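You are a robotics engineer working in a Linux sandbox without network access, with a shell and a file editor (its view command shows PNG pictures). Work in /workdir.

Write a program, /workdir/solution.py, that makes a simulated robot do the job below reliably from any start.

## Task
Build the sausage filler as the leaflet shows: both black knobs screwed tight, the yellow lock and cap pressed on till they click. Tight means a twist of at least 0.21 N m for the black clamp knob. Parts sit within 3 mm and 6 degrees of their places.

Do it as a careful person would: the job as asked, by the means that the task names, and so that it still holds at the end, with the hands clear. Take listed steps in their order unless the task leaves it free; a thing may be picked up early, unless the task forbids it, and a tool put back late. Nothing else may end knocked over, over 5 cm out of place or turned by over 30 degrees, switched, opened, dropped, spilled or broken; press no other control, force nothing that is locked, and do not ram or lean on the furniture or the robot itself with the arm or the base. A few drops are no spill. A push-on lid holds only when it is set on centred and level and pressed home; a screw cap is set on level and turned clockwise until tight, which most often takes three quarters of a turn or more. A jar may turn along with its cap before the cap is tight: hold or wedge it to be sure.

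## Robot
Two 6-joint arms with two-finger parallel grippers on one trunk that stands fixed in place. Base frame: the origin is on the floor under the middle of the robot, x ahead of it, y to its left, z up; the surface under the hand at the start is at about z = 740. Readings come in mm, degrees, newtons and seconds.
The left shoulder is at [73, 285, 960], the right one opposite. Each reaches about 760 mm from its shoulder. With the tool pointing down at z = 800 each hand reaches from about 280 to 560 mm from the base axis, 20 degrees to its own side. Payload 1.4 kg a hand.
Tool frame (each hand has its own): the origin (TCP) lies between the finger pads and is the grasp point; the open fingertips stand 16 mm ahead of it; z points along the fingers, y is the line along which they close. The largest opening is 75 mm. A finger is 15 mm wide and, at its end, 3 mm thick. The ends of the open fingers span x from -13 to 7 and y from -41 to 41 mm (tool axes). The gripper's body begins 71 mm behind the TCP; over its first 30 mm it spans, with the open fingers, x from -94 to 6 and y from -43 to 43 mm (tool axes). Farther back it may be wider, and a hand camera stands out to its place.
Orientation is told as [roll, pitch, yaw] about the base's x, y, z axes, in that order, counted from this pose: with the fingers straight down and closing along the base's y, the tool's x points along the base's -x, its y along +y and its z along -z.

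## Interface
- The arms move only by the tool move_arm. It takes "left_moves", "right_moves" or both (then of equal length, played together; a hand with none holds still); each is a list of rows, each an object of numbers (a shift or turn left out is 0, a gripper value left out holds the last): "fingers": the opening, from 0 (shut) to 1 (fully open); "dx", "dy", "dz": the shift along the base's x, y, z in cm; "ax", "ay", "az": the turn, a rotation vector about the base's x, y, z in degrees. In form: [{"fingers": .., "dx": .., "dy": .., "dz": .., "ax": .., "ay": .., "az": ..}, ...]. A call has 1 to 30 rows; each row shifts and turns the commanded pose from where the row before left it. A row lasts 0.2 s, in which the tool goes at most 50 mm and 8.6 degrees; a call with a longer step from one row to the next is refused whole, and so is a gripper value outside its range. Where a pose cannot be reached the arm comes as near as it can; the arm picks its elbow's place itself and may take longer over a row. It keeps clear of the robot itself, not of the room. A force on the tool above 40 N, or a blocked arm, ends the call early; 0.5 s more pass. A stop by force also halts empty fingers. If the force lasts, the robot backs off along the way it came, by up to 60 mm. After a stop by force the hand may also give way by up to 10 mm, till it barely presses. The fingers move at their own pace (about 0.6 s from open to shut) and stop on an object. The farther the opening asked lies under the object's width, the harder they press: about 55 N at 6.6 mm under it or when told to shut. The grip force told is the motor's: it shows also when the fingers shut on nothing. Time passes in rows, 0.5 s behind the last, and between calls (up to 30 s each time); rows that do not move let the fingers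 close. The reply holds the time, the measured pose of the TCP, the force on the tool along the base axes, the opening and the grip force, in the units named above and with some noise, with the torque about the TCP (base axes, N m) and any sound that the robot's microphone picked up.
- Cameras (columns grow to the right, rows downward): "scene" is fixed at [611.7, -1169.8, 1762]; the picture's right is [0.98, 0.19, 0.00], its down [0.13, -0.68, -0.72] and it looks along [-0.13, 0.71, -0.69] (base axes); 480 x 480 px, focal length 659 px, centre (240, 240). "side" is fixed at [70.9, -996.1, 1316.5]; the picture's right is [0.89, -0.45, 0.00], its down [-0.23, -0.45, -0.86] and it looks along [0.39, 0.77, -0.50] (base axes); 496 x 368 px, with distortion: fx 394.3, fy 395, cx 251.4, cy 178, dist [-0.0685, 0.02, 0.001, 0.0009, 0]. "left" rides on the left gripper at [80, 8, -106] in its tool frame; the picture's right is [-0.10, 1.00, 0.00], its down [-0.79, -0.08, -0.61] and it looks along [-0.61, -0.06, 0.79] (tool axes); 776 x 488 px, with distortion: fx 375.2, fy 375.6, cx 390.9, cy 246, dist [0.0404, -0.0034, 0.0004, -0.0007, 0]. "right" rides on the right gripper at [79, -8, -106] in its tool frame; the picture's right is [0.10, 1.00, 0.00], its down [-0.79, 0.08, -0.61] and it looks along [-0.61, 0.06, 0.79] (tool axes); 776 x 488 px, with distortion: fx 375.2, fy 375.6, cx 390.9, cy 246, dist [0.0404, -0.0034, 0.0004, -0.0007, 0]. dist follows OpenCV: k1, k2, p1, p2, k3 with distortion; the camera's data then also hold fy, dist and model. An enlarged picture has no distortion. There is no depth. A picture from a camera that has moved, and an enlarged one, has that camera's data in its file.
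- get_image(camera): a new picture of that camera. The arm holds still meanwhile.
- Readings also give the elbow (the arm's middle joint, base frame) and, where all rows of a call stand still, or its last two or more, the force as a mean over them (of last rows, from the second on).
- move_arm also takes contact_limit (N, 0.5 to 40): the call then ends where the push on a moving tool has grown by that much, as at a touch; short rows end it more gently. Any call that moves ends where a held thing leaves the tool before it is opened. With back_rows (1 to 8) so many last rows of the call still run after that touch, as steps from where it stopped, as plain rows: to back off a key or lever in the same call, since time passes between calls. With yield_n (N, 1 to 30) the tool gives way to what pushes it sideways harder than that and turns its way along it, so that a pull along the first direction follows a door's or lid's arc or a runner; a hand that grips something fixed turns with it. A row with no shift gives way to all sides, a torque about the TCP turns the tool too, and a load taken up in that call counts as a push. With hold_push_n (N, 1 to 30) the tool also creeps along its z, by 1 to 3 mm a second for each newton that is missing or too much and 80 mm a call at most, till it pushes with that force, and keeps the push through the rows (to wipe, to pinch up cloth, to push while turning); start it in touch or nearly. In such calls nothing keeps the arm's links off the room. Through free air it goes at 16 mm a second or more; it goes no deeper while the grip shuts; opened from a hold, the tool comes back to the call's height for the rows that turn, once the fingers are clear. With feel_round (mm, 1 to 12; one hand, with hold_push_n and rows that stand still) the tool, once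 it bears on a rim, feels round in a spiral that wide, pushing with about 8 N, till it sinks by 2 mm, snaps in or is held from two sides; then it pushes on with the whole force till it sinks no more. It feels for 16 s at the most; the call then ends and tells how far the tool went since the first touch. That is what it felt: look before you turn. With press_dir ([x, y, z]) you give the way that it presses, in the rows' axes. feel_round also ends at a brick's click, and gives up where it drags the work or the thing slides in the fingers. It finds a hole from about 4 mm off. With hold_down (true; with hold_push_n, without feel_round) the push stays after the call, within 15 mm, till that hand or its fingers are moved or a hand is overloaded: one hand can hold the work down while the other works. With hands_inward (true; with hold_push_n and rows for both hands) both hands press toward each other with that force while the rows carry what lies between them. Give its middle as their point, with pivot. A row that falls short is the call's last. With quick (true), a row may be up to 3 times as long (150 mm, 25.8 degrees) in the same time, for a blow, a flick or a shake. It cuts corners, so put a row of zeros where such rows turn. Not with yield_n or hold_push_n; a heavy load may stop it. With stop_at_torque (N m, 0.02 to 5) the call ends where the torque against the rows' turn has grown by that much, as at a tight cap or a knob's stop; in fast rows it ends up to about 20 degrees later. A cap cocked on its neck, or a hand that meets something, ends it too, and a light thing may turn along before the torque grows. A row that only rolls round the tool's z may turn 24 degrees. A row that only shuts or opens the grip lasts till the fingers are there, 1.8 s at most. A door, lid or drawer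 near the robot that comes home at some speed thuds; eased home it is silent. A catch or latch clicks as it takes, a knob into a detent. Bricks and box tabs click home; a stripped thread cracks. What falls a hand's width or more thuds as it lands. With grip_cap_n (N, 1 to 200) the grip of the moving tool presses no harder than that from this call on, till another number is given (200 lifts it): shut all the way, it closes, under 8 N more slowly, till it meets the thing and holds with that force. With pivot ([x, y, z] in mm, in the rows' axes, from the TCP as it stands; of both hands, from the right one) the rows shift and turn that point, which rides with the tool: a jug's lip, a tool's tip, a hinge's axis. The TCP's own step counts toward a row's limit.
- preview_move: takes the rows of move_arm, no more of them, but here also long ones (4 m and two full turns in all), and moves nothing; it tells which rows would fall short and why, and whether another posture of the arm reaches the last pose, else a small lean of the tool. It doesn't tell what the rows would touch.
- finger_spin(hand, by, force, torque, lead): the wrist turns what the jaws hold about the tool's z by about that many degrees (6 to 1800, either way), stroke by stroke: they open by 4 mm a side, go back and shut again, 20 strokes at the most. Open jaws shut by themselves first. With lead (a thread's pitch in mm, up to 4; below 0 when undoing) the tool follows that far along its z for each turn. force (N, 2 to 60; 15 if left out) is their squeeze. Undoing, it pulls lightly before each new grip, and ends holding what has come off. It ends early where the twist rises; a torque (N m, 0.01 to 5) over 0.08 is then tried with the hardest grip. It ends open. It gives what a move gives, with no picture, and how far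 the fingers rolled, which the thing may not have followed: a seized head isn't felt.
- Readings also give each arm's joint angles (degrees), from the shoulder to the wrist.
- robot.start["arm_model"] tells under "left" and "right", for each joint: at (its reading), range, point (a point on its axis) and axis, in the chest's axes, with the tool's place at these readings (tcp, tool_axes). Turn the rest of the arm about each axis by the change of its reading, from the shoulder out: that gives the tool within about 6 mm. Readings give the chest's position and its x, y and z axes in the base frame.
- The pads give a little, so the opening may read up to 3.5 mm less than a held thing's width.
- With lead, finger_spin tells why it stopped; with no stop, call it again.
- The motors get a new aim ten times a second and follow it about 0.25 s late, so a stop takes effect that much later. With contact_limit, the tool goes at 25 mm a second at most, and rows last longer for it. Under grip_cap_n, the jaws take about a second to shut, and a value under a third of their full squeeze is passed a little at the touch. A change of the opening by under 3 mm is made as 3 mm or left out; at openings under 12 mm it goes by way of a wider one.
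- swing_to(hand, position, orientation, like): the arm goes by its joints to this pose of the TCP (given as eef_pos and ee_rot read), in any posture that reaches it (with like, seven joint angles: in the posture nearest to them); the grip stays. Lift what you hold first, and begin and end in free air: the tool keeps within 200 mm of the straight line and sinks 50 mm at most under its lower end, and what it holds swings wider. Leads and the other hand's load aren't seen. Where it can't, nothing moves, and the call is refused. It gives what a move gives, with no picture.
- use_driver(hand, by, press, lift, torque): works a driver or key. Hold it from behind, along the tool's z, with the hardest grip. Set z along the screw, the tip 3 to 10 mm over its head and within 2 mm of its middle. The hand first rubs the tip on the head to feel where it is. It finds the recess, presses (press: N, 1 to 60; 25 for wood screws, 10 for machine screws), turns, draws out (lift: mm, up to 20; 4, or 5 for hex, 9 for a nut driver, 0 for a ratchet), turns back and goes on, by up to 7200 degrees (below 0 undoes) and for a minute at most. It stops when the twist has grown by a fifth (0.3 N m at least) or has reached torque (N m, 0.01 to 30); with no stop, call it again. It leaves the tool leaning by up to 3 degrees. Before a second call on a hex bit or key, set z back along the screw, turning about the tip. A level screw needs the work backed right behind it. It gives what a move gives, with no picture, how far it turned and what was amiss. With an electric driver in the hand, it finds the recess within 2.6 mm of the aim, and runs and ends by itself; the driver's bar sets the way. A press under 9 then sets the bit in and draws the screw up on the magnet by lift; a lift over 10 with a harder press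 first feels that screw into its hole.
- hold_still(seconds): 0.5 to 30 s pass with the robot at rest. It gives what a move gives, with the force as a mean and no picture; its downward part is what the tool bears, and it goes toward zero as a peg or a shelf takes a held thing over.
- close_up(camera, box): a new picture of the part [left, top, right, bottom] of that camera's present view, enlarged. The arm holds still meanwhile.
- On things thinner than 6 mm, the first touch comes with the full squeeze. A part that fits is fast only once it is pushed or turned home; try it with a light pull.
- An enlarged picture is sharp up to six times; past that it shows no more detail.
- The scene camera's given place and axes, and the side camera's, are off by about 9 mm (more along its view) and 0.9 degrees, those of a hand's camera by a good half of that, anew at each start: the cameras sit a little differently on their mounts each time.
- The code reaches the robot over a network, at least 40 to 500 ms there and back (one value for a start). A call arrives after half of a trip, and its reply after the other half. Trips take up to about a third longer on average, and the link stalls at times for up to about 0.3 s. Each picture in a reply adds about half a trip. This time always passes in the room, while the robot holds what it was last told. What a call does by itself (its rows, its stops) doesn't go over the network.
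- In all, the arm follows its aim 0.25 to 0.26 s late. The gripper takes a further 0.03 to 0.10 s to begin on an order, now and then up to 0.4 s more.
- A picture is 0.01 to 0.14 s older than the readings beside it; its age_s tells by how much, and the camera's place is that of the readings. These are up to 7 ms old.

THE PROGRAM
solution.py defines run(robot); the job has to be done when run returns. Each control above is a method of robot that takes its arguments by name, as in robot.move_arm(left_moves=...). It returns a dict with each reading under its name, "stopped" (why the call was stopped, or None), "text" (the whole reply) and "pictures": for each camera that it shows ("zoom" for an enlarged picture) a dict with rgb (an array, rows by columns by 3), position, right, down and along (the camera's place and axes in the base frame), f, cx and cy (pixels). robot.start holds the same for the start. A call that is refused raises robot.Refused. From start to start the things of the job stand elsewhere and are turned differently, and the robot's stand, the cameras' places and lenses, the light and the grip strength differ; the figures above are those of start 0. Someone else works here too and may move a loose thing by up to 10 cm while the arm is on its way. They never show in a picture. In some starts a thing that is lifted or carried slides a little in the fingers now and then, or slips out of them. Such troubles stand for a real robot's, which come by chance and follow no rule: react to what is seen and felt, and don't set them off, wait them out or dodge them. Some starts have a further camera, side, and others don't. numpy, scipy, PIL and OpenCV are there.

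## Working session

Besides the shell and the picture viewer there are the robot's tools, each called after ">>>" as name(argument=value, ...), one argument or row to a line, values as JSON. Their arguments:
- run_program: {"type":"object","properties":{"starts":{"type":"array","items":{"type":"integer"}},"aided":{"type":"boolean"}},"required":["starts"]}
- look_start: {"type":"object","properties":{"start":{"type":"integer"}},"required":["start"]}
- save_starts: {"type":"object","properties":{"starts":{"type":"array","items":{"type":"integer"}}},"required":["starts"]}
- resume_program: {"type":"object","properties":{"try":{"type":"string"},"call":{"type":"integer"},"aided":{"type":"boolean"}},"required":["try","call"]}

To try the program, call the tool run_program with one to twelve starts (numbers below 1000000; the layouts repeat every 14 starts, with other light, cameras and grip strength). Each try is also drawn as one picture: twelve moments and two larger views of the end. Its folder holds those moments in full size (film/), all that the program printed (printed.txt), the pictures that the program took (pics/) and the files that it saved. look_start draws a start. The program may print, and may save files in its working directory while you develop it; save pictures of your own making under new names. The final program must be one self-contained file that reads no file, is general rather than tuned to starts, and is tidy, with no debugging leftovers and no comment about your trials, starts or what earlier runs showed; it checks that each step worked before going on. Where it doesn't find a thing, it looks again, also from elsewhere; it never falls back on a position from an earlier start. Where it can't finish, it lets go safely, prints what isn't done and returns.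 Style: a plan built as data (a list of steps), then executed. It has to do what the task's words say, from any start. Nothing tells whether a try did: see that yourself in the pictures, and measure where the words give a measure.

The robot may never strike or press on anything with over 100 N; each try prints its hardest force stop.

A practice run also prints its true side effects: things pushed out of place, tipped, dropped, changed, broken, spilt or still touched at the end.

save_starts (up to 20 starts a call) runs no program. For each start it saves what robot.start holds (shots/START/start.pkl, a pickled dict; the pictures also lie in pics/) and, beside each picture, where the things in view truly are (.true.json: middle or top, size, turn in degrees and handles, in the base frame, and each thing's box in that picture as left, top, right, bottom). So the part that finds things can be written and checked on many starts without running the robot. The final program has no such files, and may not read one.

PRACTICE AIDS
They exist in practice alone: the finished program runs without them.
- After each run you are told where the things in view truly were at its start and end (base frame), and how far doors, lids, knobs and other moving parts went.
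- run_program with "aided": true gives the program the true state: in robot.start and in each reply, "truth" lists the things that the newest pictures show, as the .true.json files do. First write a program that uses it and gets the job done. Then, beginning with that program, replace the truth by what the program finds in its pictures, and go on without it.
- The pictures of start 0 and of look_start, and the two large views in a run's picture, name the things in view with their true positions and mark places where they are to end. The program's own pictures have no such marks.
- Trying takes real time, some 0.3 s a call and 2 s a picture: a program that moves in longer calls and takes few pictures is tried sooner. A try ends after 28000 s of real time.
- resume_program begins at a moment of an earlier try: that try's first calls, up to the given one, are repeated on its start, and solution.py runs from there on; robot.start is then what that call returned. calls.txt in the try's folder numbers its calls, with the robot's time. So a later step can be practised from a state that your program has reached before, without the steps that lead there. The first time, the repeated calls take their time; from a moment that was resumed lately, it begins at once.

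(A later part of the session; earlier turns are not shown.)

```bash
cd /workdir; cat src/e_arm.py src/i_rig.py; cat dev/harness.py
```

```text
# ---------------------------------------------------------------- the arms

SHOULDER = np.array([60.0, 300.0, 960.0])
REACH_OUT, UPPER_ARM, FOREARM, WRIST, ELBOW_BEND = 20.0, 264.0, 252.2, 74.1, 13.76
TOOL = np.array([44.0, 0.0, 166.2])
LOWEST = np.array([-148.0, -88.0, 2.0, -88.0, 2.0, -118.0])
HIGHEST = np.array([173.0, 118.0, 175.0, 88.0, 178.0, 118.0])
PLAY = np.array([0.3, 0.5, 0.5, 0.5, 0.58, 0.58])
USUAL_LAG = np.c_[PLAY, np.tile((0.055, -0.02, 0), (6, 1))]
NUDGES = np.vstack([np.zeros(6), 0.01 * np.eye(6)])
STIFFNESS = np.array([40.0, 45.0, 55.0, 10.0, 10.0, 9.0])
BACKLASH = np.array([0.16, 0.07, 0.02, 0.02, 0.05, 0.06])
OTHER_FINGER = np.diag([1.0, -1.0, 1.0, 1.0])
WIDEST = 75.0


def turns(axis, angles):
    i, j = ((1, 2), (2, 0), (0, 1))[axis]
    angles = np.radians(angles)
    out = np.zeros(np.shape(angles) + (3, 3))
    out[..., axis, axis] = 1
    out[..., i, i] = out[..., j, j] = np.cos(angles)
    out[..., j, i] = np.sin(angles)
    out[..., i, j] = -out[..., j, i]
    return out


def chain(side, joints):
    """The tool's poses, and the places of the shoulder, the elbow, the two wrist joints and the wrist's motor."""
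    q = np.moveaxis(np.asarray(joints, float), -1, 0)
    swing = turns(2, -side * q[0])
    shoulder = SHOULDER * (1, side, 1) + REACH_OUT * swing[..., 0]
    elbow = shoulder + UPPER_ARM * (swing @ turns(1, q[1]))[..., 2]
    wrist = elbow + FOREARM * (swing @ turns(1, q[1] + q[2] - ELBOW_BEND))[..., 2]
    pitch = swing @ turns(1, q[1] + q[2] + q[3])
    knuckle = wrist + WRIST * pitch[..., 2]
    tool = np.zeros(q.shape[1:] + (4, 4))
    tool[..., :3, :3] = pitch @ turns(0, side * (90 - q[4])) @ turns(2, -side * q[5])
    tool[..., :3, 3] = knuckle + tool[..., :3, :3] @ TOOL
    tool[..., 3, 3] = 1
    return tool, np.stack([shoulder, elbow, wrist, knuckle, knuckle - 58 * pitch[..., 0]], -2)


def solve(side, tools):
    """The joint angles that give the tool's poses; NaN where they are out of reach."""
    tools = np.asarray(tools, float)
    knuckle = tools[..., :3, 3] - tools[..., :3, :3] @ TOOL - SHOULDER * (1, side, 1)
    swing = np.degrees(np.arctan2(knuckle[..., 1], knuckle[..., 0]))
    rest = turns(2, -swing) @ tools[..., :3, :3]
    pitch = np.degrees(np.arctan2(rest[..., 0, 2], rest[..., 2, 2])) % 360
    rest = turns(1, -pitch) @ rest
    sway = np.degrees(np.arctan2(-rest[..., 1, 2], rest[..., 2, 2]))
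    spin = np.degrees(np.arctan2(-rest[..., 0, 1], rest[..., 0, 0]))
    out = np.hypot(knuckle[..., 0], knuckle[..., 1]) - REACH_OUT - WRIST * np.sin(np.radians(pitch))
    up = knuckle[..., 2] - WRIST * np.cos(np.radians(pitch))
    cosine = (out ** 2 + up ** 2 - UPPER_ARM ** 2 - FOREARM ** 2) / (2 * UPPER_ARM * FOREARM)
    bend = np.arccos(np.where(np.abs(cosine) <= 1, cosine, np.nan))
    lift = np.degrees(np.arctan2(out, up) - np.arctan2(FOREARM * np.sin(bend), UPPER_ARM + FOREARM * np.cos(bend)))
    elbow = np.degrees(bend) + ELBOW_BEND
    return np.stack([-side * swing, lift, elbow, pitch - lift - elbow, 90 - side * sway, -side * spin], -1)


def headroom(joints):
    """How many degrees the joints keep from their limits and from a stretched elbow."""
    lowest = np.maximum(LOWEST, (-80, -88, ELBOW_BEND + 8, -88, 12, -118))
    highest = np.minimum(HIGHEST, (100, 118, 175, 88, 168, 118))
    return np.nan_to_num(np.minimum(joints - lowest, highest - joints).min(-1), nan=-90)


def hand_points():
    """Points of one finger, its pad on y = 0, and of the rest of the hand, in the tool's axes."""
    finger = [(x, y, z) for z in spaced(-62, 16)
              for x in spaced(np.interp(z, (-52, -41, 16), (-96, -59, -5)), 6.5, 8)
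              for y in (0, np.interp(z, (-54, -11, 15), (25.5, 7.7, 3.1)))]
    return np.array(finger), np.vstack([solid.skin(14) for solid in HOUSING.solids])


FINGER_POINTS, HOUSING_POINTS = hand_points()


def hand_skin(opening):
    finger = FINGER_POINTS + (0, opening / 2, 0)
    return np.vstack([finger, finger * (1, -1, 1), HOUSING_POINTS])


class Arm:
    """What is known of one arm. Its joints' readings are off by the offsets and lag behind their aim."""

    def __init__(self, name, start):
        self.name, self.side = name, 1 if name == "left" else -1
        self.shoulder = SHOULDER * (1, self.side, 1)
        self.offsets, self.root = np.zeros(6), np.eye(4)
        self.lag, self.doubt = USUAL_LAG.copy(), np.tile(np.diag([0.15, 0.025, 0.025, 0.15]) ** 2, (6, 1, 1))
        self.held = self.grip = self.aim = self.push = None
        self.read(start, True)
        picture = start["pictures"][name]
        self.mount = self.seen_mount = self.told_mount = inverse(chain(self.side, self.reading)[0]) @ camera_pose(picture)
        self.lens = picture["f"], np.array([picture["cx"], picture["cy"]]), np.array(picture["rgb"].shape[1::-1], float)

    def read(self, reply, reset):
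        rotation = Rotation.from_euler("xyz", reply[self.name + "_ee_rot"], degrees=True).as_matrix()
        self.reading = np.delete(np.array(reply[self.name + "_joint angles"], float), 2)
        self.opening = float(reply[self.name + "_gripper_width"])
        self.force = np.array(reply[self.name + "_force"], float)
        self.torque = np.array(reply[self.name + "_ft_torque"], float)
        self.locate(pose(rotation, reply[self.name + "_eef_pos"]) @ FINGERS_DOWN, reset)

    def locate(self, told_tool, reset=False):
        reading = solve(self.side, told_tool)
        if np.isfinite(reading).all():
            self.reading = reading
        if reset:
            self.aim, self.push, self.astray = self.reading.copy(), np.zeros(6), True
        self.sensed = self.reading + BACKLASH * np.clip((self.reading - self.aim + self.push) / (0.8 * PLAY), -1, 1)
        if self.held is not None:
            self.held.at = self.tool @ self.grip

    def hold(self, part, at):
        """Takes the part to be in the fingers at that pose, turned about a round part's axis as before."""
        if part.kind.symmetry is ROUND:
            at = at @ turn("z", bearing((inverse(at) @ part.at)[:, 0]))
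        self.held, self.grip, part.at = part, inverse(self.tool) @ at, at

    @property
    def joints(self):
        return self.sensed + self.offsets

    @property
    def tool(self):
        return self.tools(self.joints)

    def tools(self, joints):
        return self.root @ chain(self.side, joints)[0]

    def solve(self, tools):
        return solve(self.side, inverse(self.root) @ tools)

    def reach(self, tools):
        """The joint angles for poses that the tool has to take."""
        joints = self.solve(tools)
        if headroom(joints).min() < -1.5:
            raise Setback(f"the {self.name} hand cannot reach there")
        return joints

    def posture(self, swing, radius, tilt, twist=0.0, height=990.0):
        """The joints for a hand in the arm's own plane, turned about its axis by the twist."""
        spot = self.shoulder * (1, 1, 0) + carry(turn("z", swing), (radius, 0, height))
        return solve(self.side, hand_at(spot, swing, tilt) @ turn("z", -twist))

    def hand(self):
        """The fingers and the palm as bodies."""
        tool, gap = self.tool, shift(0, self.opening / 2)
        return [Body(BLADE, tool @ gap), Body(BLADE, tool @ OTHER_FINGER @ gap), Body(PALM, tool)]

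    def view(self, picture):
        view = View(picture, Body(None, self.tool @ self.mount))
        view.screen(self.hand())
        return view

    def rates(self, joints, point):
        """How a point given in the tool's axes moves with each joint, in mm a degree."""
        moved = self.tools(joints[..., None, :] + NUDGES)
        places = moved[..., :3, :3] @ point + moved[..., :3, 3]
        return (places[..., 1:, :] - places[..., :1, :]) / 0.01

    def give(self, joints, force, point=(0, 0, 0)):
        """How far the aim must lie beyond the joints for the tool to push with that force."""
        torques = (self.rates(joints, np.array(point, float)) @ np.asarray(force, float)[..., None])[..., 0]
        return torques * np.degrees(1) ** 2 / 1000 / STIFFNESS

    def aims(self, path, force=(0, 0, 0)):
        """The aims that draw the joints along a path in spite of their friction, their load and a force to exert."""
        pushes = self.give(path, force, (0, 0, 0) if self.held is None else self.grip[:3, 3])
        if self.held is not None:
            pushes += self.give(path, self.held.kind.weight * UP, carry(self.grip, self.held.kind.centre))
        pushes = self.push + np.minimum(np.arange(1, len(path) + 1) / min(len(path), 3), 1)[:, None] * (pushes - self.push)
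        moves = np.diff(np.vstack([self.joints, path]), axis=0)
        down, up = ((self.lag_terms(path, way) * self.lag).sum(-1) + way * BACKLASH for way in (-1, 1))
        lead = (self.aim - self.push + self.offsets - self.joints).clip(down[0] - 0.2, up[0] + 0.2)
        done, out = np.zeros(6), []
        for k, move in enumerate(moves):
            done = np.where(done * move < 0, 0, done) + move
            lead = np.where(done > 0.08, up[k], np.where(done < -0.08, down[k], lead))
            out.append(path[k] - self.offsets + lead)
        self.driven, self.push = np.sign(done) * (np.abs(done) > 0.08), pushes[-1]
        return np.array(out) + pushes

    def lag_terms(self, joints, way):
        """What a joint's lag is made of when it is driven that way: friction, friction under load, sag and bias."""
        tools, places = chain(self.side, joints[..., None, :] + NUDGES)
        energy = places[..., 2] @ (0, 9, 9, 3.5, 0) + 10 * (tools[..., 2, :] @ (-44, 0, -110, 1))
        load = (energy[..., :1] - energy[..., 1:]) / 0.01 * np.degrees(1) ** 2 / 1000 / STIFFNESS
        return np.stack(np.broadcast_arrays(way, way * np.abs(load), load, 1), -1)

    def learn(self):
        """Learns from what the joints that were just driven through free air fell short by."""
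        terms = self.lag_terms(self.joints, self.driven)
        usual, bound = (terms * USUAL_LAG).sum(1), 0.55 + 0.05 * np.abs(terms[:, 2])
        short = np.clip(self.aim - self.push - self.reading, usual - bound, usual + bound)
        for k in np.flatnonzero(self.driven):
            spread = self.doubt[k] @ terms[k]
            gain = spread / (terms[k] @ spread + 0.2 ** 2)
            self.lag[k] += gain * (short[k] - terms[k] @ self.lag[k])
            self.doubt[k] += np.diag([0.05, 0, 0, 0.06]) ** 2 - np.outer(gain, spread)

    def rows(self, aims):
        """The rows that lead through these aims, split where a step would be too long."""
        rows, tools = [], chain(self.side, np.vstack([self.aim, aims]))[0]
        for a, b in zip(tools, tools[1:]):
            step = between(a, b) * (0.1, 0.1, 0.1, 1, 1, 1)
            count = int(max(norm(step[:3]) / 4.9, norm(step[3:]) / 8.5)) + 1
            rows += [dict(zip(("dx", "dy", "dz", "ax", "ay", "az"), (step / count).tolist()))] * count
        return rows


def paced(side, paths, pace):
    """Spreads joint paths of equal length over rows, with a soft start and end; pace is in mm a row."""
    costs = []
    for arm_side, path in zip(side, paths):
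        tools = chain(arm_side, path)[0]
        steps = np.array([between(a, b) for a, b in zip(tools, tools[1:])])
        costs += [np.linalg.norm(steps[:, :3], axis=1), 6.5 * np.linalg.norm(steps[:, 3:], axis=1),
                  5.0 * np.abs(np.diff(path, axis=0)).max(1)]
    covered = np.r_[0, np.cumsum(np.max(costs, 0) + 1e-9)]
    count = int(np.ceil(covered[-1] / pace))
    speeds = np.r_[0.35, 0.7, np.ones(count - 2), 0.7, 0.35] if count > 2 else np.ones(max(count, 1))
    marks = np.cumsum(speeds) / speeds.sum() * covered[-1]
    return [np.stack([np.interp(marks, covered, column) for column in path.T], 1) for path in paths]


def joined(*corners):
    """A fine path through joint angles."""
    parts = [np.linspace(a, b, int(np.abs(b - a).max() / 2) + 2)[1:] for a, b in zip(corners, corners[1:])]
    return np.vstack([corners[0], *parts])


# ---------------------------------------------------------------- the robot's controls

class Rig:
    """The robot with both arms, driven by joint paths."""

    def __init__(self, robot):
        self.robot = robot
        self.arms = [Arm(name, robot.start) for name in ("left", "right")]
        self.clicked = False

    def other(self, arm):
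        return self.arms[arm is self.arms[0]]

    def call(self, control, moving, **arguments):
        """Runs a control and takes in its readings. Tells whether it ran to its end."""
        reply = getattr(self.robot, control)(**arguments)
        ended = not reply["stopped"] and not re.search("commanded pose is now|out of reach", reply["text"])
        for arm in self.arms:
            arm.read(reply, arm in moving and not ended)
        self.clicked |= bool(re.search("heard:.*(click|snap)", reply["text"]))
        for arm in moving:
            if arm.held and "left the tool" in reply["text"]:
                raise Setback(f"the {arm.held.kind.name} has slipped from the fingers")
        return ended

    def regain(self, arm):
        """Sets the arm's aim anew: it drifts near the joints' limits, and after a stop it is known only roughly."""
        told = chain(arm.side, arm.aim)[0] @ FINGERS_DOWN
        with contextlib.suppress(self.robot.Refused):
            arm.astray = not self.call("swing_to", [arm], hand=arm.name, position=told[:3, 3].tolist(),
                                       orientation=Rotation.from_matrix(told[:3, :3]).as_euler("xyz", degrees=True).tolist(),
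                                       like=np.insert(arm.aim, 2, 0).tolist())

    def send(self, aims, rest=0, **options):
        """Leads arms through their aims together and lets them rest for some rows."""
        rows = {arm: arm.rows(path) for arm, path in aims.items()}
        count = max(map(len, rows.values())) + rest
        for arm, path in aims.items():
            rows[arm] += [{}] * (count - len(rows[arm]))
            arm.aim = path[-1]
        return all(self.call("move_arm", aims, **{arm.name + "_moves": rows[arm][k:k + 30] for arm in aims}, **options)
                   for k in range(0, count, 30))

    def follow(self, paths, pace=35.0, rest=3, free=True, force=(0, 0, 0), **options):
        """Leads arms along joint paths; free tells that they touch nothing."""
        spread = paced([arm.side for arm in paths], list(paths.values()), pace)
        ended = self.send({arm: arm.aims(path, force) for arm, path in zip(paths, spread)}, rest, **options)
        for arm in paths:
            if free and not arm.astray:
                arm.learn()
        return ended

    def swing(self, goals, rest=3):
        """Leads arms together straight to these joint angles."""
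        return self.follow({arm: np.linspace(arm.joints, goal, 40) for arm, goal in goals.items()}, rest=rest)

    def fingers(self, arm, gap, **options):
        row = {"fingers": float(np.clip(gap / WIDEST, 0, 1))}
        return self.call("move_arm", [arm], **{arm.name + "_moves": [row]}, **options)

    def picture(self, arm, points=None):
        """A picture of the hand's camera, enlarged as far as it still holds these points."""
        zoom = 1.0
        if points is not None:
            local = carry(inverse(arm.tool @ arm.mount), points)
            focal, centre, size = arm.lens
            pixels = (local[:, :2] / np.maximum(local[:, 2:], 20) * focal + centre).clip(0, size)
            zoom = min(5.0, (size / (np.ptp(pixels, axis=0) + 30)).min())
        if zoom < 1.25:
            picture = self.robot.get_image(camera=arm.name)["pictures"][arm.name]
        else:
            half = size / zoom / 2
            middle = ((pixels.min(0) + pixels.max(0)) / 2).clip(half, size - half)
            picture = self.robot.close_up(camera=arm.name, box=np.r_[middle - half, middle + half].tolist())["pictures"]["zoom"]
        arm.locate(camera_pose(picture) @ inverse(arm.told_mount))
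        return picture

    def look(self, arm, points=None):
        picture = self.picture(arm, points)
        return arm.view(picture)


# ================================================================ dev harness
import os, pickle, time, sys, traceback
exec(open('/workdir/dev/pick.py').read())
np.set_printoptions(precision=1, suppress=True, linewidth=200)
LOG = open('log.txt', 'w'); DEPTH = [0]; SPY = [None]
NAMES = {'nozzle': 'filling nozzle', 'yellow lock': 'yellow nozzle lock', 'blue ring': 'blue sealing ring', 'barrel': 'filler barrel',
         'piston': 'piston', 'red bridge': 'red bridge', 'washer': 'nylon washer', 'black knob': 'black clamp knob',
         'hand wheel': 'hand wheel', 'yellow cap': 'yellow spindle cap'}


def log(*a):
    s = SPY[0]
    print('%4d %6.1f %s%s' % (s.n, s.clock, ' ' * DEPTH[0], ' '.join('%.2f' % x if isinstance(x, float) else str(x) for x in a)), file=LOG, flush=True)


class Spy:
    def __init__(self, robot, n):
        self.Refused = robot.Refused
        self._r, self.start, self.n, self.clock, self.truth, self.replies = robot, robot.start, n, robot.start.get('clock', 0.0), None, open('replies.txt', 'w')

    def watch(self):
        seen = vars(self).setdefault('seen', {})
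        for t in self.truth or []:
            old = seen.get(t['name'])
            if old is not None and norm(np.subtract(old, t['centre'])[:2]) > 15 and t['name'] not in ('nylon washer', 'black clamp knob') and max(old[2], t['centre'][2]) - min(old[2], t['centre'][2]) < 3 and abs(old[2] - seen.get('z' + t['name'])) < 3:
                log('MOVED', t['name'], old, t['centre'])
            seen[t['name']] = t['centre']; seen.setdefault('z' + t['name'], t['centre'][2])

    def __getattr__(self, name):
        f = getattr(self._r, name)

        def g(**kw):
            r = f(**kw); self.n += 1; self.clock = r.get('clock', self.clock); self.truth = r.get('truth', self.truth); self.watch()
            if 'left_force' in r:
                opts = {k: v for k, v in kw.items() if 'moves' not in k}
                print(self.n, name, opts, r['text'].split('truth')[0][:1500], file=self.replies, flush=True)
                extra = [l for l in r['text'].split('\n') if l and not l.startswith(('left_', 'right_', 'clock', 'chest', 'truth')) and 'joints allow' not in l and not l.startswith('stops so far')]
                if r['stopped'] or name != 'move_arm' or set(opts) or extra:
                    log('!', name, opts, ' / '.join(extra)[:400])
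            return r
        return g


def true_of(name, near=None):
    c = [t for t in (SPY[0].truth or []) if t['name'] == name]
    return c and min(c, key=lambda t: 0 if near is None else norm(np.array(t['centre']) - near))


def true_base():
    t = true_of('sausage filler base')
    return t and shift(*t['centre'][:2], TABLE) @ turn('z', t['yaw']) @ shift(0, 5)


def tell(self, part):
    """estimate against truth, absolute and relative to the base"""
    t, b = true_of(NAMES[part.kind.name], part.middle), true_base()
    if not t: return 'no truth'
    s = 'err %s' % (part.middle - t['centre'])
    if b is not None and len(b):
        s += ' on base est %s true %s' % (carry(inverse(self.scene.base.at), part.middle), carry(inverse(b), t['centre']))
    return s + ' tilt %.1f/%s yaw %.1f/%.1f' % (lean(part.at), t.get('tilt'), bearing(part.at[:, 0]), t['yaw'])


def rel(self, part):
    t, b = true_of(NAMES[part.kind.name], part.middle), true_base()
    if not t or not len(b): return 'no truth'
    e = carry(inverse(self.scene.base.at), part.middle); u = carry(inverse(b), t['centre'])
    return 'true %s relerr %s base %s tilt %.1f/%s yaw %.1f/%.0f' % (u, e - u, between(b, self.scene.base.at)[[0, 1, 2, 5]], lean(part.at), t.get('tilt'), bearing((inverse(self.scene.base.at) @ part.at)[:, 0]), wrap(t['yaw'] - bearing(b[:, 0])))


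def snap(tag, view, bodies, others=()):
    cv2.imwrite('ov/%04d_%s.jpg' % (SPY[0].n, tag), drawn_on(view, bodies, others))


def drawn_on(view, bodies, others):
    im = np.clip((np.exp(view.tone) - 25) * 1.2, 0, 255).astype(np.uint8)
    for b in bodies:
        t = Trace(view, b, (*bodies, *others))
        for u, v in t.project()[1] if len(t.contours) else ():
            cv2.circle(im, (int(u * 16), int(v * 16)), 16, (0, 255, 0), -1, cv2.LINE_AA, 4)
    os.makedirs('ov', exist_ok=True)
    return im[::-1, ::-1, ::-1]


def brief(x):
    if isinstance(x, Arm): return x.name
    if isinstance(x, Part): return x.kind.name
    if isinstance(x, Step): return '%s %s' % (x.action, x.kind and x.kind.name)
    if isinstance(x, Move): return 'Move(%s tilt %.0f->%.0f cost %.1f%s)' % (x.arm.name, 180 - lean(x.source @ x.grip.tool), 180 - lean(x.goal @ x.grip.tool), x.cost, ' rough' * x.grip.rough)
    if isinstance(x, np.ndarray): return str(x[:3, 3]) if x.shape == (4, 4) else str(x) if x.size < 8 else '.'
    if isinstance(x, (list, dict, Grip)): return '.'
    return '%.2f' % x if isinstance(x, float) else str(x)[:60]


def trace(name, after=None, quiet=False):
    if not hasattr(Builder, name): return
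    f = getattr(Builder, name)

    def g(self, *a, **k):
        head = ' '.join([name, *map(brief, a), *('%s=%s' % (n, brief(v)) for n, v in k.items())])
        if not quiet: log(head)
        DEPTH[0] += 1
        try: r = f(self, *a, **k)
        finally: DEPTH[0] -= 1
        try: more = after(self, *a) if after else ''
        except Exception as e: more = 'TRACE ' + repr(e)
        if quiet or after: log(head if quiet else '=' + name, '->', brief(r), more)
        return r
    setattr(Builder, name, g)


_fit = fit
LAST = {}


def fit(views, bodies, others=(), reaches=(3, 1.5, 0.7)):
    r = _fit(views, bodies, others, reaches); LAST['fit'] = (views, bodies, others, r); return r


_refit = refit


def refit(views, body, others, *a, **k):
    r = _refit(views, body, others, *a, **k); LAST['fit'] = (views, [body], others, [r]); return r


def shown(tag):
    views, bodies, others, r = LAST['fit']; snap(tag, views[-1], bodies, others); return 'sup %.2f/%d' % r[0]


def state(arm): return 'q %s F %s' % (arm.joints.round(), arm.force.round())
def moved(self, arm, tool, *_): return 'miss %s F %s' % (between(arm.tool, tool), arm.force.round())


def base_err(self):
    b = true_base()
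    return 'base err %s' % between(b, self.scene.base.at) if b is not None and len(b) else ''


_learn = Arm.learn
LAG = open('lag.txt', 'w')


def learn(self):
    print(SPY[0].n, self.side, 0 if self.held is None else self.held.kind.weight, *np.r_[self.reading, self.aim - self.reading, self.push, self.driven, (self.lag_terms(self.joints, self.driven) * self.lag).sum(-1), self.moved].round(3), file=LAG, flush=True)
    _learn(self)


Arm.learn = learn
_aims = Arm.aims


def aims(self, path, force=(0, 0, 0)):
    self.moved = path[-1] - self.joints
    return _aims(self, path, force)


Arm.aims = aims
exec(open('/workdir/dev/traces.py').read())


def checkpoint(b, k):
    dump(dict(arms=b.arms, rest={n: v for n, v in vars(b).items() if n not in ('rig', 'arms', 'views', 'troubles')}, k=k), 'state_%d.pkl' % SPY[0].n)
    log('#### checkpoint before step', k, 'cpu %.0f' % time.process_time())


def run(robot):
    first = 0
    spy = SPY[0] = Spy(robot, RESUME[1] if RESUME else 0)
    if RESUME:
        D = undump('/workdir/runs/%s/state_%d.pkl' % RESUME); b = Builder.__new__(Builder); b.rig = Rig.__new__(Rig)
        b.rig.robot, b.rig.clicked = spy, False; b.arms = b.rig.arms = D['arms']; b.watcher = None; b.troubles = Setback, robot.Refused, ValueError, cv2.error; vars(b).update(D['rest']); first = D['k']
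        for a in b.arms:
            a.astray = getattr(a, 'astray', True)
            if not hasattr(a, 'lag'): a.lag, a.doubt = np.c_[PLAY, np.tile((0.055, -0.02, 0), (6, 1))], np.tile(np.diag([0.15, 0.025, 0.025, 0.15]) ** 2, (6, 1, 1))
    else:
        b = Builder(spy)
    try:
        experiment(b, first)
    except Exception as e:
        log('CRASH', traceback.format_exc()[-900:]); print('CRASH', repr(e)[:200]); checkpoint(b, LAST.get('k', first))
    print('calls', spy.n, 'clock %.0f cpu %.0f' % (spy.clock, time.process_time()))


def steps(b, first, last=99):
    for k in range(first, min(len(PLAN), last)):
        LAST['k'] = k
        if not b.do(PLAN[k]):
            log('#### FAILED', str(PLAN[k])); _print('FAILED', PLAN[k]); checkpoint(b, k); return False
        checkpoint(b, k + 1)
    return True


_print = print


def print(*a, **k):
    if a and str(a[0]).startswith('Setback'):
        tb = traceback.extract_tb(sys.exc_info()[2]); log('!!!!', a[0], ' < '.join(f.name for f in tb[::-1] if f.name != 'g'))
        _print(SPY[0].n, a[0][9:70])
    else: _print(*a, **k)
```

```bash
cd /workdir; cat src/d_vision.py | sed -n 150,242p; cat src/j_survey.py; grep -n "hand_at" -A6 src/a_geometry.py | head -30; ls runs/046_start52 | head -40; grep -n '!!!!\|####' runs/046_start52/log.txt | tail -12
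```

```text
                        rows[:, k:k + 6] = sign * np.c_[rate, np.radians(np.cross(points - mover.at[:3, 3], rate))]
                weight *= 30 / (30 + len(miss)) / ((0.4 * width) ** 2 + (0.7 / trace.scale) ** 2 + 0.15 ** 2)
                lhs += rows.T @ (weight[:, None] * rows)
                rhs += rows.T @ (weight * miss)
            for body, step in zip(free, np.linalg.solve(lhs, rhs).reshape(-1, 6)):
                body.at = nudged(body.at, step)
    support = []
    for body in bodies:
        found = [trace.misfit(0.3)[3] for trace in traces if trace.body is body]
        say = sum(len(some) / (len(some) + 60) for some in found)
        support.append((sum(some.sum() / (len(some) + 60) for some in found) / max(say, 1e-6), sum(map(len, found))))
    return support


def slide(view, body, others, reach, step=None):
    """The shifts across the line of sight that best lay the body's edges on the picture's, best first."""
    trace = Trace(view, body, (body, *others))
    if len(trace.contours) < 8:
        return [np.zeros(3)]
    _, pixels, depth, normals = trace.project()
    scale = view.focal[0] / np.median(depth)
    step = step or max(reach / 16, 1 / scale)
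    soft = cv2.GaussianBlur(view.tone, (0, 0), max(0.5 * step * scale, 0.5))
    slopes = np.dstack([cv2.Sobel(soft, -1, 1, 0), cv2.Sobel(soft, -1, 0, 1)]) * np.float32(step * scale / 8)
    ticks = np.arange(-int(reach / step), int(reach / step) + 1) * step
    grid = np.stack(np.meshgrid(ticks, ticks), -1)
    every = slice(None, None, len(pixels) // 200 + 1)
    spots = pixels[every] + grid.reshape(-1, 1, 2) * scale
    normals = normals[every].astype(np.float32)
    across, down = sample(slopes[..., :3], spots), sample(slopes[..., 3:], spots)
    right = np.linalg.norm(across * normals[:, :1] + down * normals[:, 1:], axis=2)
    wrong = np.linalg.norm(down * normals[:, :1] - across * normals[:, 1:], axis=2)
    score = (np.sqrt(np.clip(right - wrong, 0, 0.25)) * view.covers(spots)).mean(1).reshape(grid.shape[:2])
    score = score.astype(np.float32)
    peaks = np.argwhere(score == cv2.dilate(score, np.ones((3, 3))))
    peaks = sorted(peaks.tolist(), key=lambda at: -score[at[0], at[1]])[:4]
    return [view.camera.at[:3, :2] @ grid[row, column] for row, column in peaks]



def hue_mask(view, hue):
    """Which pixels have that colour, with the table's grey taken as neutral."""
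    red, green, blue = cv2.split(np.log((np.exp(view.tone) - 17) / (np.exp(view.grey) - 17)))
    warm, mellow = red - green, green - blue
    tint = np.maximum(np.abs(warm), np.abs(mellow))
    tests = {"red": lambda: (warm > 0.75) & (warm > 3 * mellow),
             "blue": lambda: warm + mellow < -0.4,
             "yellow": lambda: mellow - 1.2 * warm > 0.32,
             "wood": lambda: (mellow > 0.18) & (warm > 0.25 * mellow) & (warm < 0.9 * mellow),
             "black": lambda: (tint < 0.25) & (green < -0.65),
             "white": lambda: (tint < 0.2) & (green > -0.6),
             "grey": lambda: (tint < 0.15) & (green > -0.9)}
    return view.clear & tests[hue]()


def from_above(view, image, level, corner, size, step):
    """A picture laid flat on a level: columns run along x, rows along y."""
    ground = np.array([[step, 0, corner[0]], [0, step, corner[1]], [0, 0, level], [0, 0, 1]], float)
    return cv2.warpPerspective(image, view.lens @ inverse(view.camera.at)[:3] @ ground, tuple(size),
                               flags=cv2.INTER_LINEAR | cv2.WARP_INVERSE_MAP)


def scan(view, shape, mask, stances, spot, reach, step):
    """Slides a shape, in each of its stances, over the table round a spot. Gives (score, pose) of the best fits."""
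    level = np.median(carry(stances[0], shape.contours(np.array([0, 0, 1e3]))[:, :3])[:, 2])
    half, rim = int(reach / step), int(1.5 * shape.reach / step) + 4
    ground = (level, np.subtract(spot, (half + rim) * step), (2 * (half + rim) + 1,) * 2, step)
    mask = from_above(view, mask, *ground)
    if mask.sum() * step ** 2 < 60:
        return []
    tone = cv2.GaussianBlur(from_above(view, view.tone, *ground), (0, 0), 0.6)
    across, down = cv2.Sobel(tone, -1, 1, 0) / 8, cv2.Sobel(tone, -1, 0, 1) / 8
    field = np.dstack([(across ** 2 - down ** 2).sum(2), 2 * (across * down).sum(2)])
    inside = cv2.erode(from_above(view, view.clear.astype(np.uint8), *ground), np.ones((5, 5)))
    field *= (cv2.dilate(mask, np.ones((3, 3))) * inside / (np.linalg.norm(field, axis=2) + 0.03 ** 2))[..., None]
    field = cv2.GaussianBlur(field, (0, 0), 0.7)
    found = []
    for stance in stances:
        at = shift(*spot) @ stance
        eye = carry(inverse(at), view.eye)
        contours = shape.contours(eye)
        contours = contours[~shape.hides(eye, contours[:, :3])]
        points = carry(at, np.stack([contours[:, :3], contours[:, :3] + 0.1 * contours[:, 3:6]]))
        flat = view.eye + (points - view.eye) * ((level - view.eye[2]) / (points[..., 2:] - view.eye[2]))
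        angle = 2 * np.arctan2(*(flat[1] - flat[0]).T[1::-1])
        cells = np.rint((flat[0, :, :2] - spot) / step).astype(int) + rim
        keep = ((cells >= 0) & (cells <= 2 * rim)).all(1)
        stencil = np.zeros((2 * rim + 1, 2 * rim + 1, 2), np.float32)
        np.add.at(stencil, (cells[keep, 1], cells[keep, 0]), -np.c_[np.cos(angle), np.sin(angle)][keep])
        score = cv2.matchTemplate(field, stencil, cv2.TM_CCORR) / max(keep.sum(), 20)
        for row, column in np.argwhere((score == cv2.dilate(score, np.ones((9, 9)))) & (score > 0.12)):
            found.append((float(score[row, column]), shift((column - half) * step, (row - half) * step) @ at))
    return sorted(found, key=lambda item: -item[0])


# ---------------------------------------------------------------- the first look round

SURVEY = ((35, 220, 0, -45), (35, 400, 7, 45), (10, 440, 12, 45), (0, 330, 4, 0), (-10, 440, 12, -45),
          (-35, 400, 7, -45), (-35, 220, 0, 45))
CLEAR_HEIGHT = 972.0


def around(point, size):
    return np.asarray(point) + size * np.array(list(itertools.product((-1, 1), repeat=3)))


def vantages(arm, point, distances, tilts, count=2500, aims=((0, -0.3), (0, -0.3))):
    """Postures from which the hand's camera has the point in view, somewhere between two aims in its picture."""
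    turned = (turns(2, CHANCE.uniform(-110, 110, count)) @ turns(1, -CHANCE.uniform(*tilts, count))
              @ FINGERS_DOWN[:3, :3] @ turns(0, CHANCE.uniform(-25, 25, count)))
    rays = np.c_[CHANCE.uniform(*aims, (count, 2)), np.ones(count)]
    rays *= CHANCE.uniform(*distances, (count, 1)) / np.linalg.norm(rays, axis=1, keepdims=True)
    tools = np.tile(np.eye(4), (count, 1, 1))
    tools[:, :3, :3] = turned
    tools[:, :3, 3] = point - (turned @ carry(arm.mount, rays)[..., None])[..., 0]
    joints = arm.solve(tools)
    return joints[(headroom(joints) > 10) & (tools[:, 0, 3] > 240) & (tools[:, 1, 3] * arm.side > -150)]


def stays_high(arm, goal):
    tools = arm.tools(np.linspace(arm.joints, goal, 9))
    lowest = (tools[:, 2:3, :3] @ hand_skin(arm.opening)[::5].T + tools[:, 2:3, 3:]).min((1, 2))
    return lowest[-1] > CLEAR_HEIGHT and lowest.min() > min(CLEAR_HEIGHT - 15, lowest[0] - 1)


def rest_posture(arm):
    return arm.posture(45 * arm.side, 230, 6, -30 * arm.side, 1030)


def measure_cameras(rig):
    """Finds where each camera sits on its hand, and shuts the fingers out of its way."""
    pictures = {arm: [] for arm in rig.arms}
    for posture in ((0, 230, -3, 0), (10, 300, 2, 0), SURVEY[0]):
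        rig.swing({arm: arm.posture(*posture) for arm in rig.arms})
        for arm in rig.arms:
            pictures[arm].append(rig.picture(arm))
    for arm in rig.arms:
        fit_mount(arm, pictures[arm])
        rig.fingers(arm, 0)


def sweep(rig, offset=0.0, height=990.0):
    """Pictures of the whole table, each with its arm and that arm's readings."""
    shots = []
    for swing, radius, tilt, twist in SURVEY:
        rig.swing({arm: arm.posture(swing + offset, radius, tilt + (height - 990) / 4.5, twist, height) for arm in rig.arms})
        pictures = [rig.picture(arm) for arm in rig.arms]
        shots += [(arm, arm.sensed, picture) for arm, picture in zip(rig.arms, pictures)]
    rig.swing({arm: rest_posture(arm) for arm in rig.arms})
    return shots


def view_of(shot):
    arm, sensed, picture = shot
    then = copy.copy(arm)
    then.sensed, then.opening = sensed, 0.0
    return then.view(picture)


def levelled(at):
    return shift(*at[:2, 3], TABLE) @ turn("z", bearing(at[:, 0]))


def spot_base(shots, work=None):
    """The base's pose: that of the large red patch that has its shape most plainly."""
    patches = []
    for k, shot in enumerate(shots):
        view = view_of(shot)
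        _, _, stats, middles = cv2.connectedComponentsWithStats(hue_mask(view, "red").astype(np.uint8))
        for area, ray in zip(stats[1:, cv2.CC_STAT_AREA], view.rays(middles[1:])):
            depth = (TABLE + 35 - view.eye[2]) / min(ray[2], -1e-6)
            if depth < 700 and area * (depth / view.focal[0]) ** 2 > 5000:
                patches.append((area * depth, k, (view.eye + depth * ray)[:2]))
    best = (0.6, None)
    for _, k, spot in sorted(patches, key=lambda patch: -patch[0])[:8]:
        if best[0] < 0.8:
            view = view_of(shots[k])
            support, camera = sight_base(view, spot, work)
            if support > best[0]:
                best = (support, levelled(view.camera.at @ inverse(camera)))
    if best[1] is None:
        raise Setback("the base is not to be seen")
    return best[1]


def calibrate_on_base(rig, spot):
    """Looks at the base from many postures to learn the arms' errors. Gives the base's pose."""
    middle, sightings = np.r_[spot, TABLE + 50], []
    for arm in rig.arms:
        choices, used, good = vantages(arm, middle, (280, 600), (-45, 25)), [arm.joints], 0
        for _ in range(8):
            novelty = np.min([np.linalg.norm((choices - q) * (1, 1, 0.5, 1, 1.5, 0.7), axis=1) for q in used], 0)
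            goal = next((choices[k] for k in np.argsort(-novelty) if stays_high(arm, choices[k])), None)
            if goal is None or good == 4:
                break
            used.append(goal)
            rig.swing({arm: goal})
            support, camera = sight_base(rig.look(arm, around(middle, 85)), spot)
            if support > 0.74:
                sightings.append((arm, arm.sensed, camera))
                good += 1
        if good < 2:
            raise Setback(f"the {arm.name} hand's camera cannot make out the base")
        rig.swing({arm: arm.posture(0, 280, 8, 0, 1020)})
        rig.swing({arm: rest_posture(arm)})
    return calibrate(rig.arms, sightings)
100:def hand_at(position, heading=0.0, tilt=0.0):
101-    """A tool pose with the camera looking along the heading and the fingers tilted that way."""
102-    return shift(*position) @ turn("z", heading) @ turn("y", -tilt) @ FINGERS_DOWN
calls.txt
cases
film
film.png
lag.txt
log.txt
ov
pics
printed.txt
replies.txt
solution.py
state_124.pkl
state_194.pkl
state_265.pkl
state_279.pkl
state_332.pkl
state_372.pkl
state_55.pkl
state_701.pkl
83: 124  270.6 #### checkpoint before step 2 cpu 55
86: 124  270.6 #### checkpoint before step 3 cpu 55
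161: 194  416.2 #### checkpoint before step 4 cpu 67
225: 265  543.2 #### checkpoint before step 5 cpu 78
244: 279  581.0 #### checkpoint before step 6 cpu 80
304: 332  673.3 #### checkpoint before step 7 cpu 99
349: 372  732.0 #### checkpoint before step 8 cpu 108
373: 390  765.0  !!!! Setback: the piston has slipped from the fingers. call < <genexpr> < send < follow < follow < drive < travel < bring < fit_part < do
446: 548 1061.8  !!!! Setback: the piston is not to be seen. uncover < fetch < bring < fit_part < do
515: 701 1351.5  !!!! Setback: the piston is not to be seen. uncover < fetch < bring < fit_part < do
516: 701 1351.5 #### FAILED fit part (piston)
517: 701 1351.5 #### checkpoint before step 8 cpu 251
```

```bash
cd /workdir; cat dev/traces.py; cat dev/lg.sh; cat dev/sub.py; cat build.sh
```

```text
for n in ('do','survey','fetch','park','lay_down','insert','fit_part','press','tighten','place_base','back_out'): trace(n)
trace('drive', lambda s, arm, *a: state(arm), True)
trace('glide', moved, True)
trace('settle', moved, True)
trace('take', lambda s, part, move: 'opening %.1f' % move.arm.opening)
trace('sight', lambda s, arm, part, *a: shown('sight') + ' ' + tell(s, part), True)
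trace('sight_held', lambda s, arm, *a: shown('held') + ' open %.1f ' % arm.opening + tell(s, arm.held).split(' on base')[0] + ' tilt %.1f' % lean(arm.held.at), True)
def shown4(tag):
    views, bodies, others, r = LAST['fit']
    ims = [cv2.resize(drawn_on(v, bodies, others), (776, 488)) for v in views]; ims += [ims[0] * 0] * (4 - len(ims))
    cv2.imwrite('ov/%04d_%s.jpg' % (SPY[0].n, tag), np.vstack([np.hstack(ims[:2]), np.hstack(ims[2:])]))
    return 'sup ' + ' '.join('%.2f/%d' % x for x in r)
trace('compare', lambda s, arm, part, *a: shown4('cmp') + ' ' + rel(s, part), True)
trace('let_go', None, True)
trace('engage', lambda s, arm, seat, *a: 'offset %s' % s.offset(arm.held, seat))
trace('lower', lambda s, arm, seat, *a: 'offset %s' % s.offset(arm.held, seat))
trace('sight_work', lambda s, arm, *a: shown('work') + ' ' + base_err(s), True)
trace('wring', lambda s, arm, *a: 'Tz %.2f' % arm.torque[2], True)
trace('pull', lambda s, *a: base_err(s))
trace('overlook', lambda s, *a: base_err(s), True)
def scene_report(s, *a):
    S = s.scene
    return base_err(s) + ' at %s yaw %.0f lacks %s' % (S.base.at[:2, 3], bearing(S.base.at[:, 0]), [k.name for k in KINDS if S.lacks(k)])
trace('look_round', scene_report)
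trace('watch', lambda s, *a: brief(s.watcher), True)
_follow = Rig.follow
def follow(self, paths, pace=35.0, *a, **k):
    r = _follow(self, paths, pace, *a, **k)
    for arm, p in paths.items():
        if pace == 2 and len(p) == 2: log('dip', 'miss', between(arm.tool, arm.tools(p[-1])), 'dq', (arm.joints - p[0]).round(2).tolist(), 'F', arm.force.round())
    return r
Rig.follow = follow
trace('sidle', lambda s, arm, seat, *a: 'offset %s' % s.offset(arm.held, seat))
trace('stir', lambda s, arm, seat: 'offset %s F %s' % (s.offset(arm.held, seat), arm.force.round()), True)
trace('nudge'); trace('square_up')
trace('sight_square', lambda s, arm, part: shown('square') + ' yaw %.1f true %s' % (bearing(part.at[:, 0]) % 90, true_of('piston')['yaw'] % 90), True)
def hue_report(s, arm, part, *a):
    out = []
    for v in LAST['fit'][0]:
        mask = hue_mask(v, part.kind.hue); skin = part.skin[:300]; others = [*arm.hand(), *s.scene.bodies()]
        px = v.project(skin[v.sees(skin, others)])[0].astype(int)
        out.append('%.2f/%d' % (mask[px[:, 1], px[:, 0]].mean() if len(px) else 0, len(px)))
    return 'hue ' + ' '.join(out)
trace('inspect', hue_report, True)
for n in ('clear_bench', 'left_at_work', 'bring', 'uncover', 'grasp'): trace(n)

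# ---- cases for offline work
OLDLOG = globals().get('OLDLOG')
def nums(s): return np.array(re.findall(r'-?\d+\.?\d*', s), float)
def truth_of(self, name, part):
    if OLDLOG is None:
        b = true_base(); t = part is not None and true_of(NAMES[part.kind.name], part.middle)
        return dict(base=b if b is not None and len(b) else None, abs=np.array(t['centre']) if t else None, tilt=t.get('tilt') if t else None, yaw=t['yaw'] if t else None)
    l = [l for l in OLDLOG.get(SPY[0].n, []) if re.match(r'\s*\d+\s+[\d.]+\s+=?%s ' % name, l) and ('->' in l or 'base err' in l)]
    out = dict(base=None, abs=None, tilt=None, yaw=None)
    if not l: return out
    l = l[-1]; m = re.search(r'base (?:err )?\[([^\]]*)\]', l)
    if m and name != 'sight':
        e = nums(m[1]); e = e[[0, 1, 2, 5]] if len(e) == 6 else e; at = self.scene.base.at
        out['base'] = shift(*(at[:3, 3] - e[:3])) @ turn('z', bearing(at[:, 0]) - e[3])
    m = re.search(r'tilt [\d.]+/(\d+) yaw -?[\d.]+/(-?[\d.]+)', l)
    if m: out['tilt'], out['yaw'] = float(m[1]), float(m[2]) + (bearing(out['base'][:, 0]) if name == 'compare' else 0)
    m = re.search(r'true \[([^\]]*)\]', l)
    if name == 'compare' and m: out['abs'] = carry(out['base'], nums(m[1]))
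    m = re.search(r' err \[([^\]]*)\]', l)
    if name in ('sight', 'sight_held') and m: out['abs'] = part.middle - nums(m[1])
    return out
def record(name):
    f = getattr(Builder, name)
    def g(self, *a, **k):
        if self.scene is None or LAST.get('recording'): return f(self, *a, **k)
        os.makedirs('cases', exist_ok=True); n = SPY[0].n; S = copy.copy(self.scene)
        if name != 'look_round': S.room = S.boards = None
        args = [len(x) if isinstance(x, list) else x for x in a]
        stem = 'cases/%04d_%s' % (n, name)
        dump((self.arms, S, self.watcher, args), stem + '.pkl'); LAST['recording'] = True
        try: r = f(self, *a, **k)
        finally: LAST['recording'] = False
        part = a[1] if name in ('sight', 'compare') else a[0].held if name == 'sight_held' else None
        try: pickle.dump(dict(truth_of(self, name, part), last=SPY[0].n, result=r), open(stem + '.true', 'wb'))
        except Exception as e: log('RECORD', repr(e))
        return r
    setattr(Builder, name, g)
for n in ('sight', 'sight_held', 'compare', 'sight_work', 'overlook', 'look_round'): record(n)
#!/bin/bash
# lg.sh run from to [width]
awk -v a=$2 -v b=$3 '$1>=a && $1<=b' /workdir/runs/$1/log.txt | grep -vE '^ *[0-9]+ +[0-9.]+ +(line_up|engage|lower|insert|fetch|fit_part) ' | sed -E 's/ -> None//; s/ +/ /g; s/\[ /[/g; s/ \]/]/g; s/ on base//; s/ free=False//; s/\.0?([] ])/\1/g' | cut -c1-${4:-200}
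def sub(f,a,b):
    f='/workdir/'+f; s=open(f).read(); assert s.count(a)==1,(f,s.count(a),a); open(f,'w').write(s.replace(a,b))
def swap(f,a,z,b):
    """replace from marker a up to (not including) marker z"""
    f='/workdir/'+f; s=open(f).read(); assert s.count(a)==1,(f,s.count(a),a); i=s.index(a); j=len(s) if z is None else s.index(z,i+1); open(f,'w').write(s[:i]+b+s[j:])
#!/bin/bash
# build.sh            -> final program;  build.sh dev/xN.py [try call] -> harness with that experiment
cd /workdir
if [ -z "$1" ]; then cat src/*.py > solution.py; else
  cat src/*.py dev/harness.py $1 > solution.py
  if [ -n "$2" ]; then echo "RESUME = ('$2', $3)" >> solution.py; else echo "RESUME = None" >> solution.py; fi
fi
python3 -m py_compile solution.py && wc -l solution.py
```

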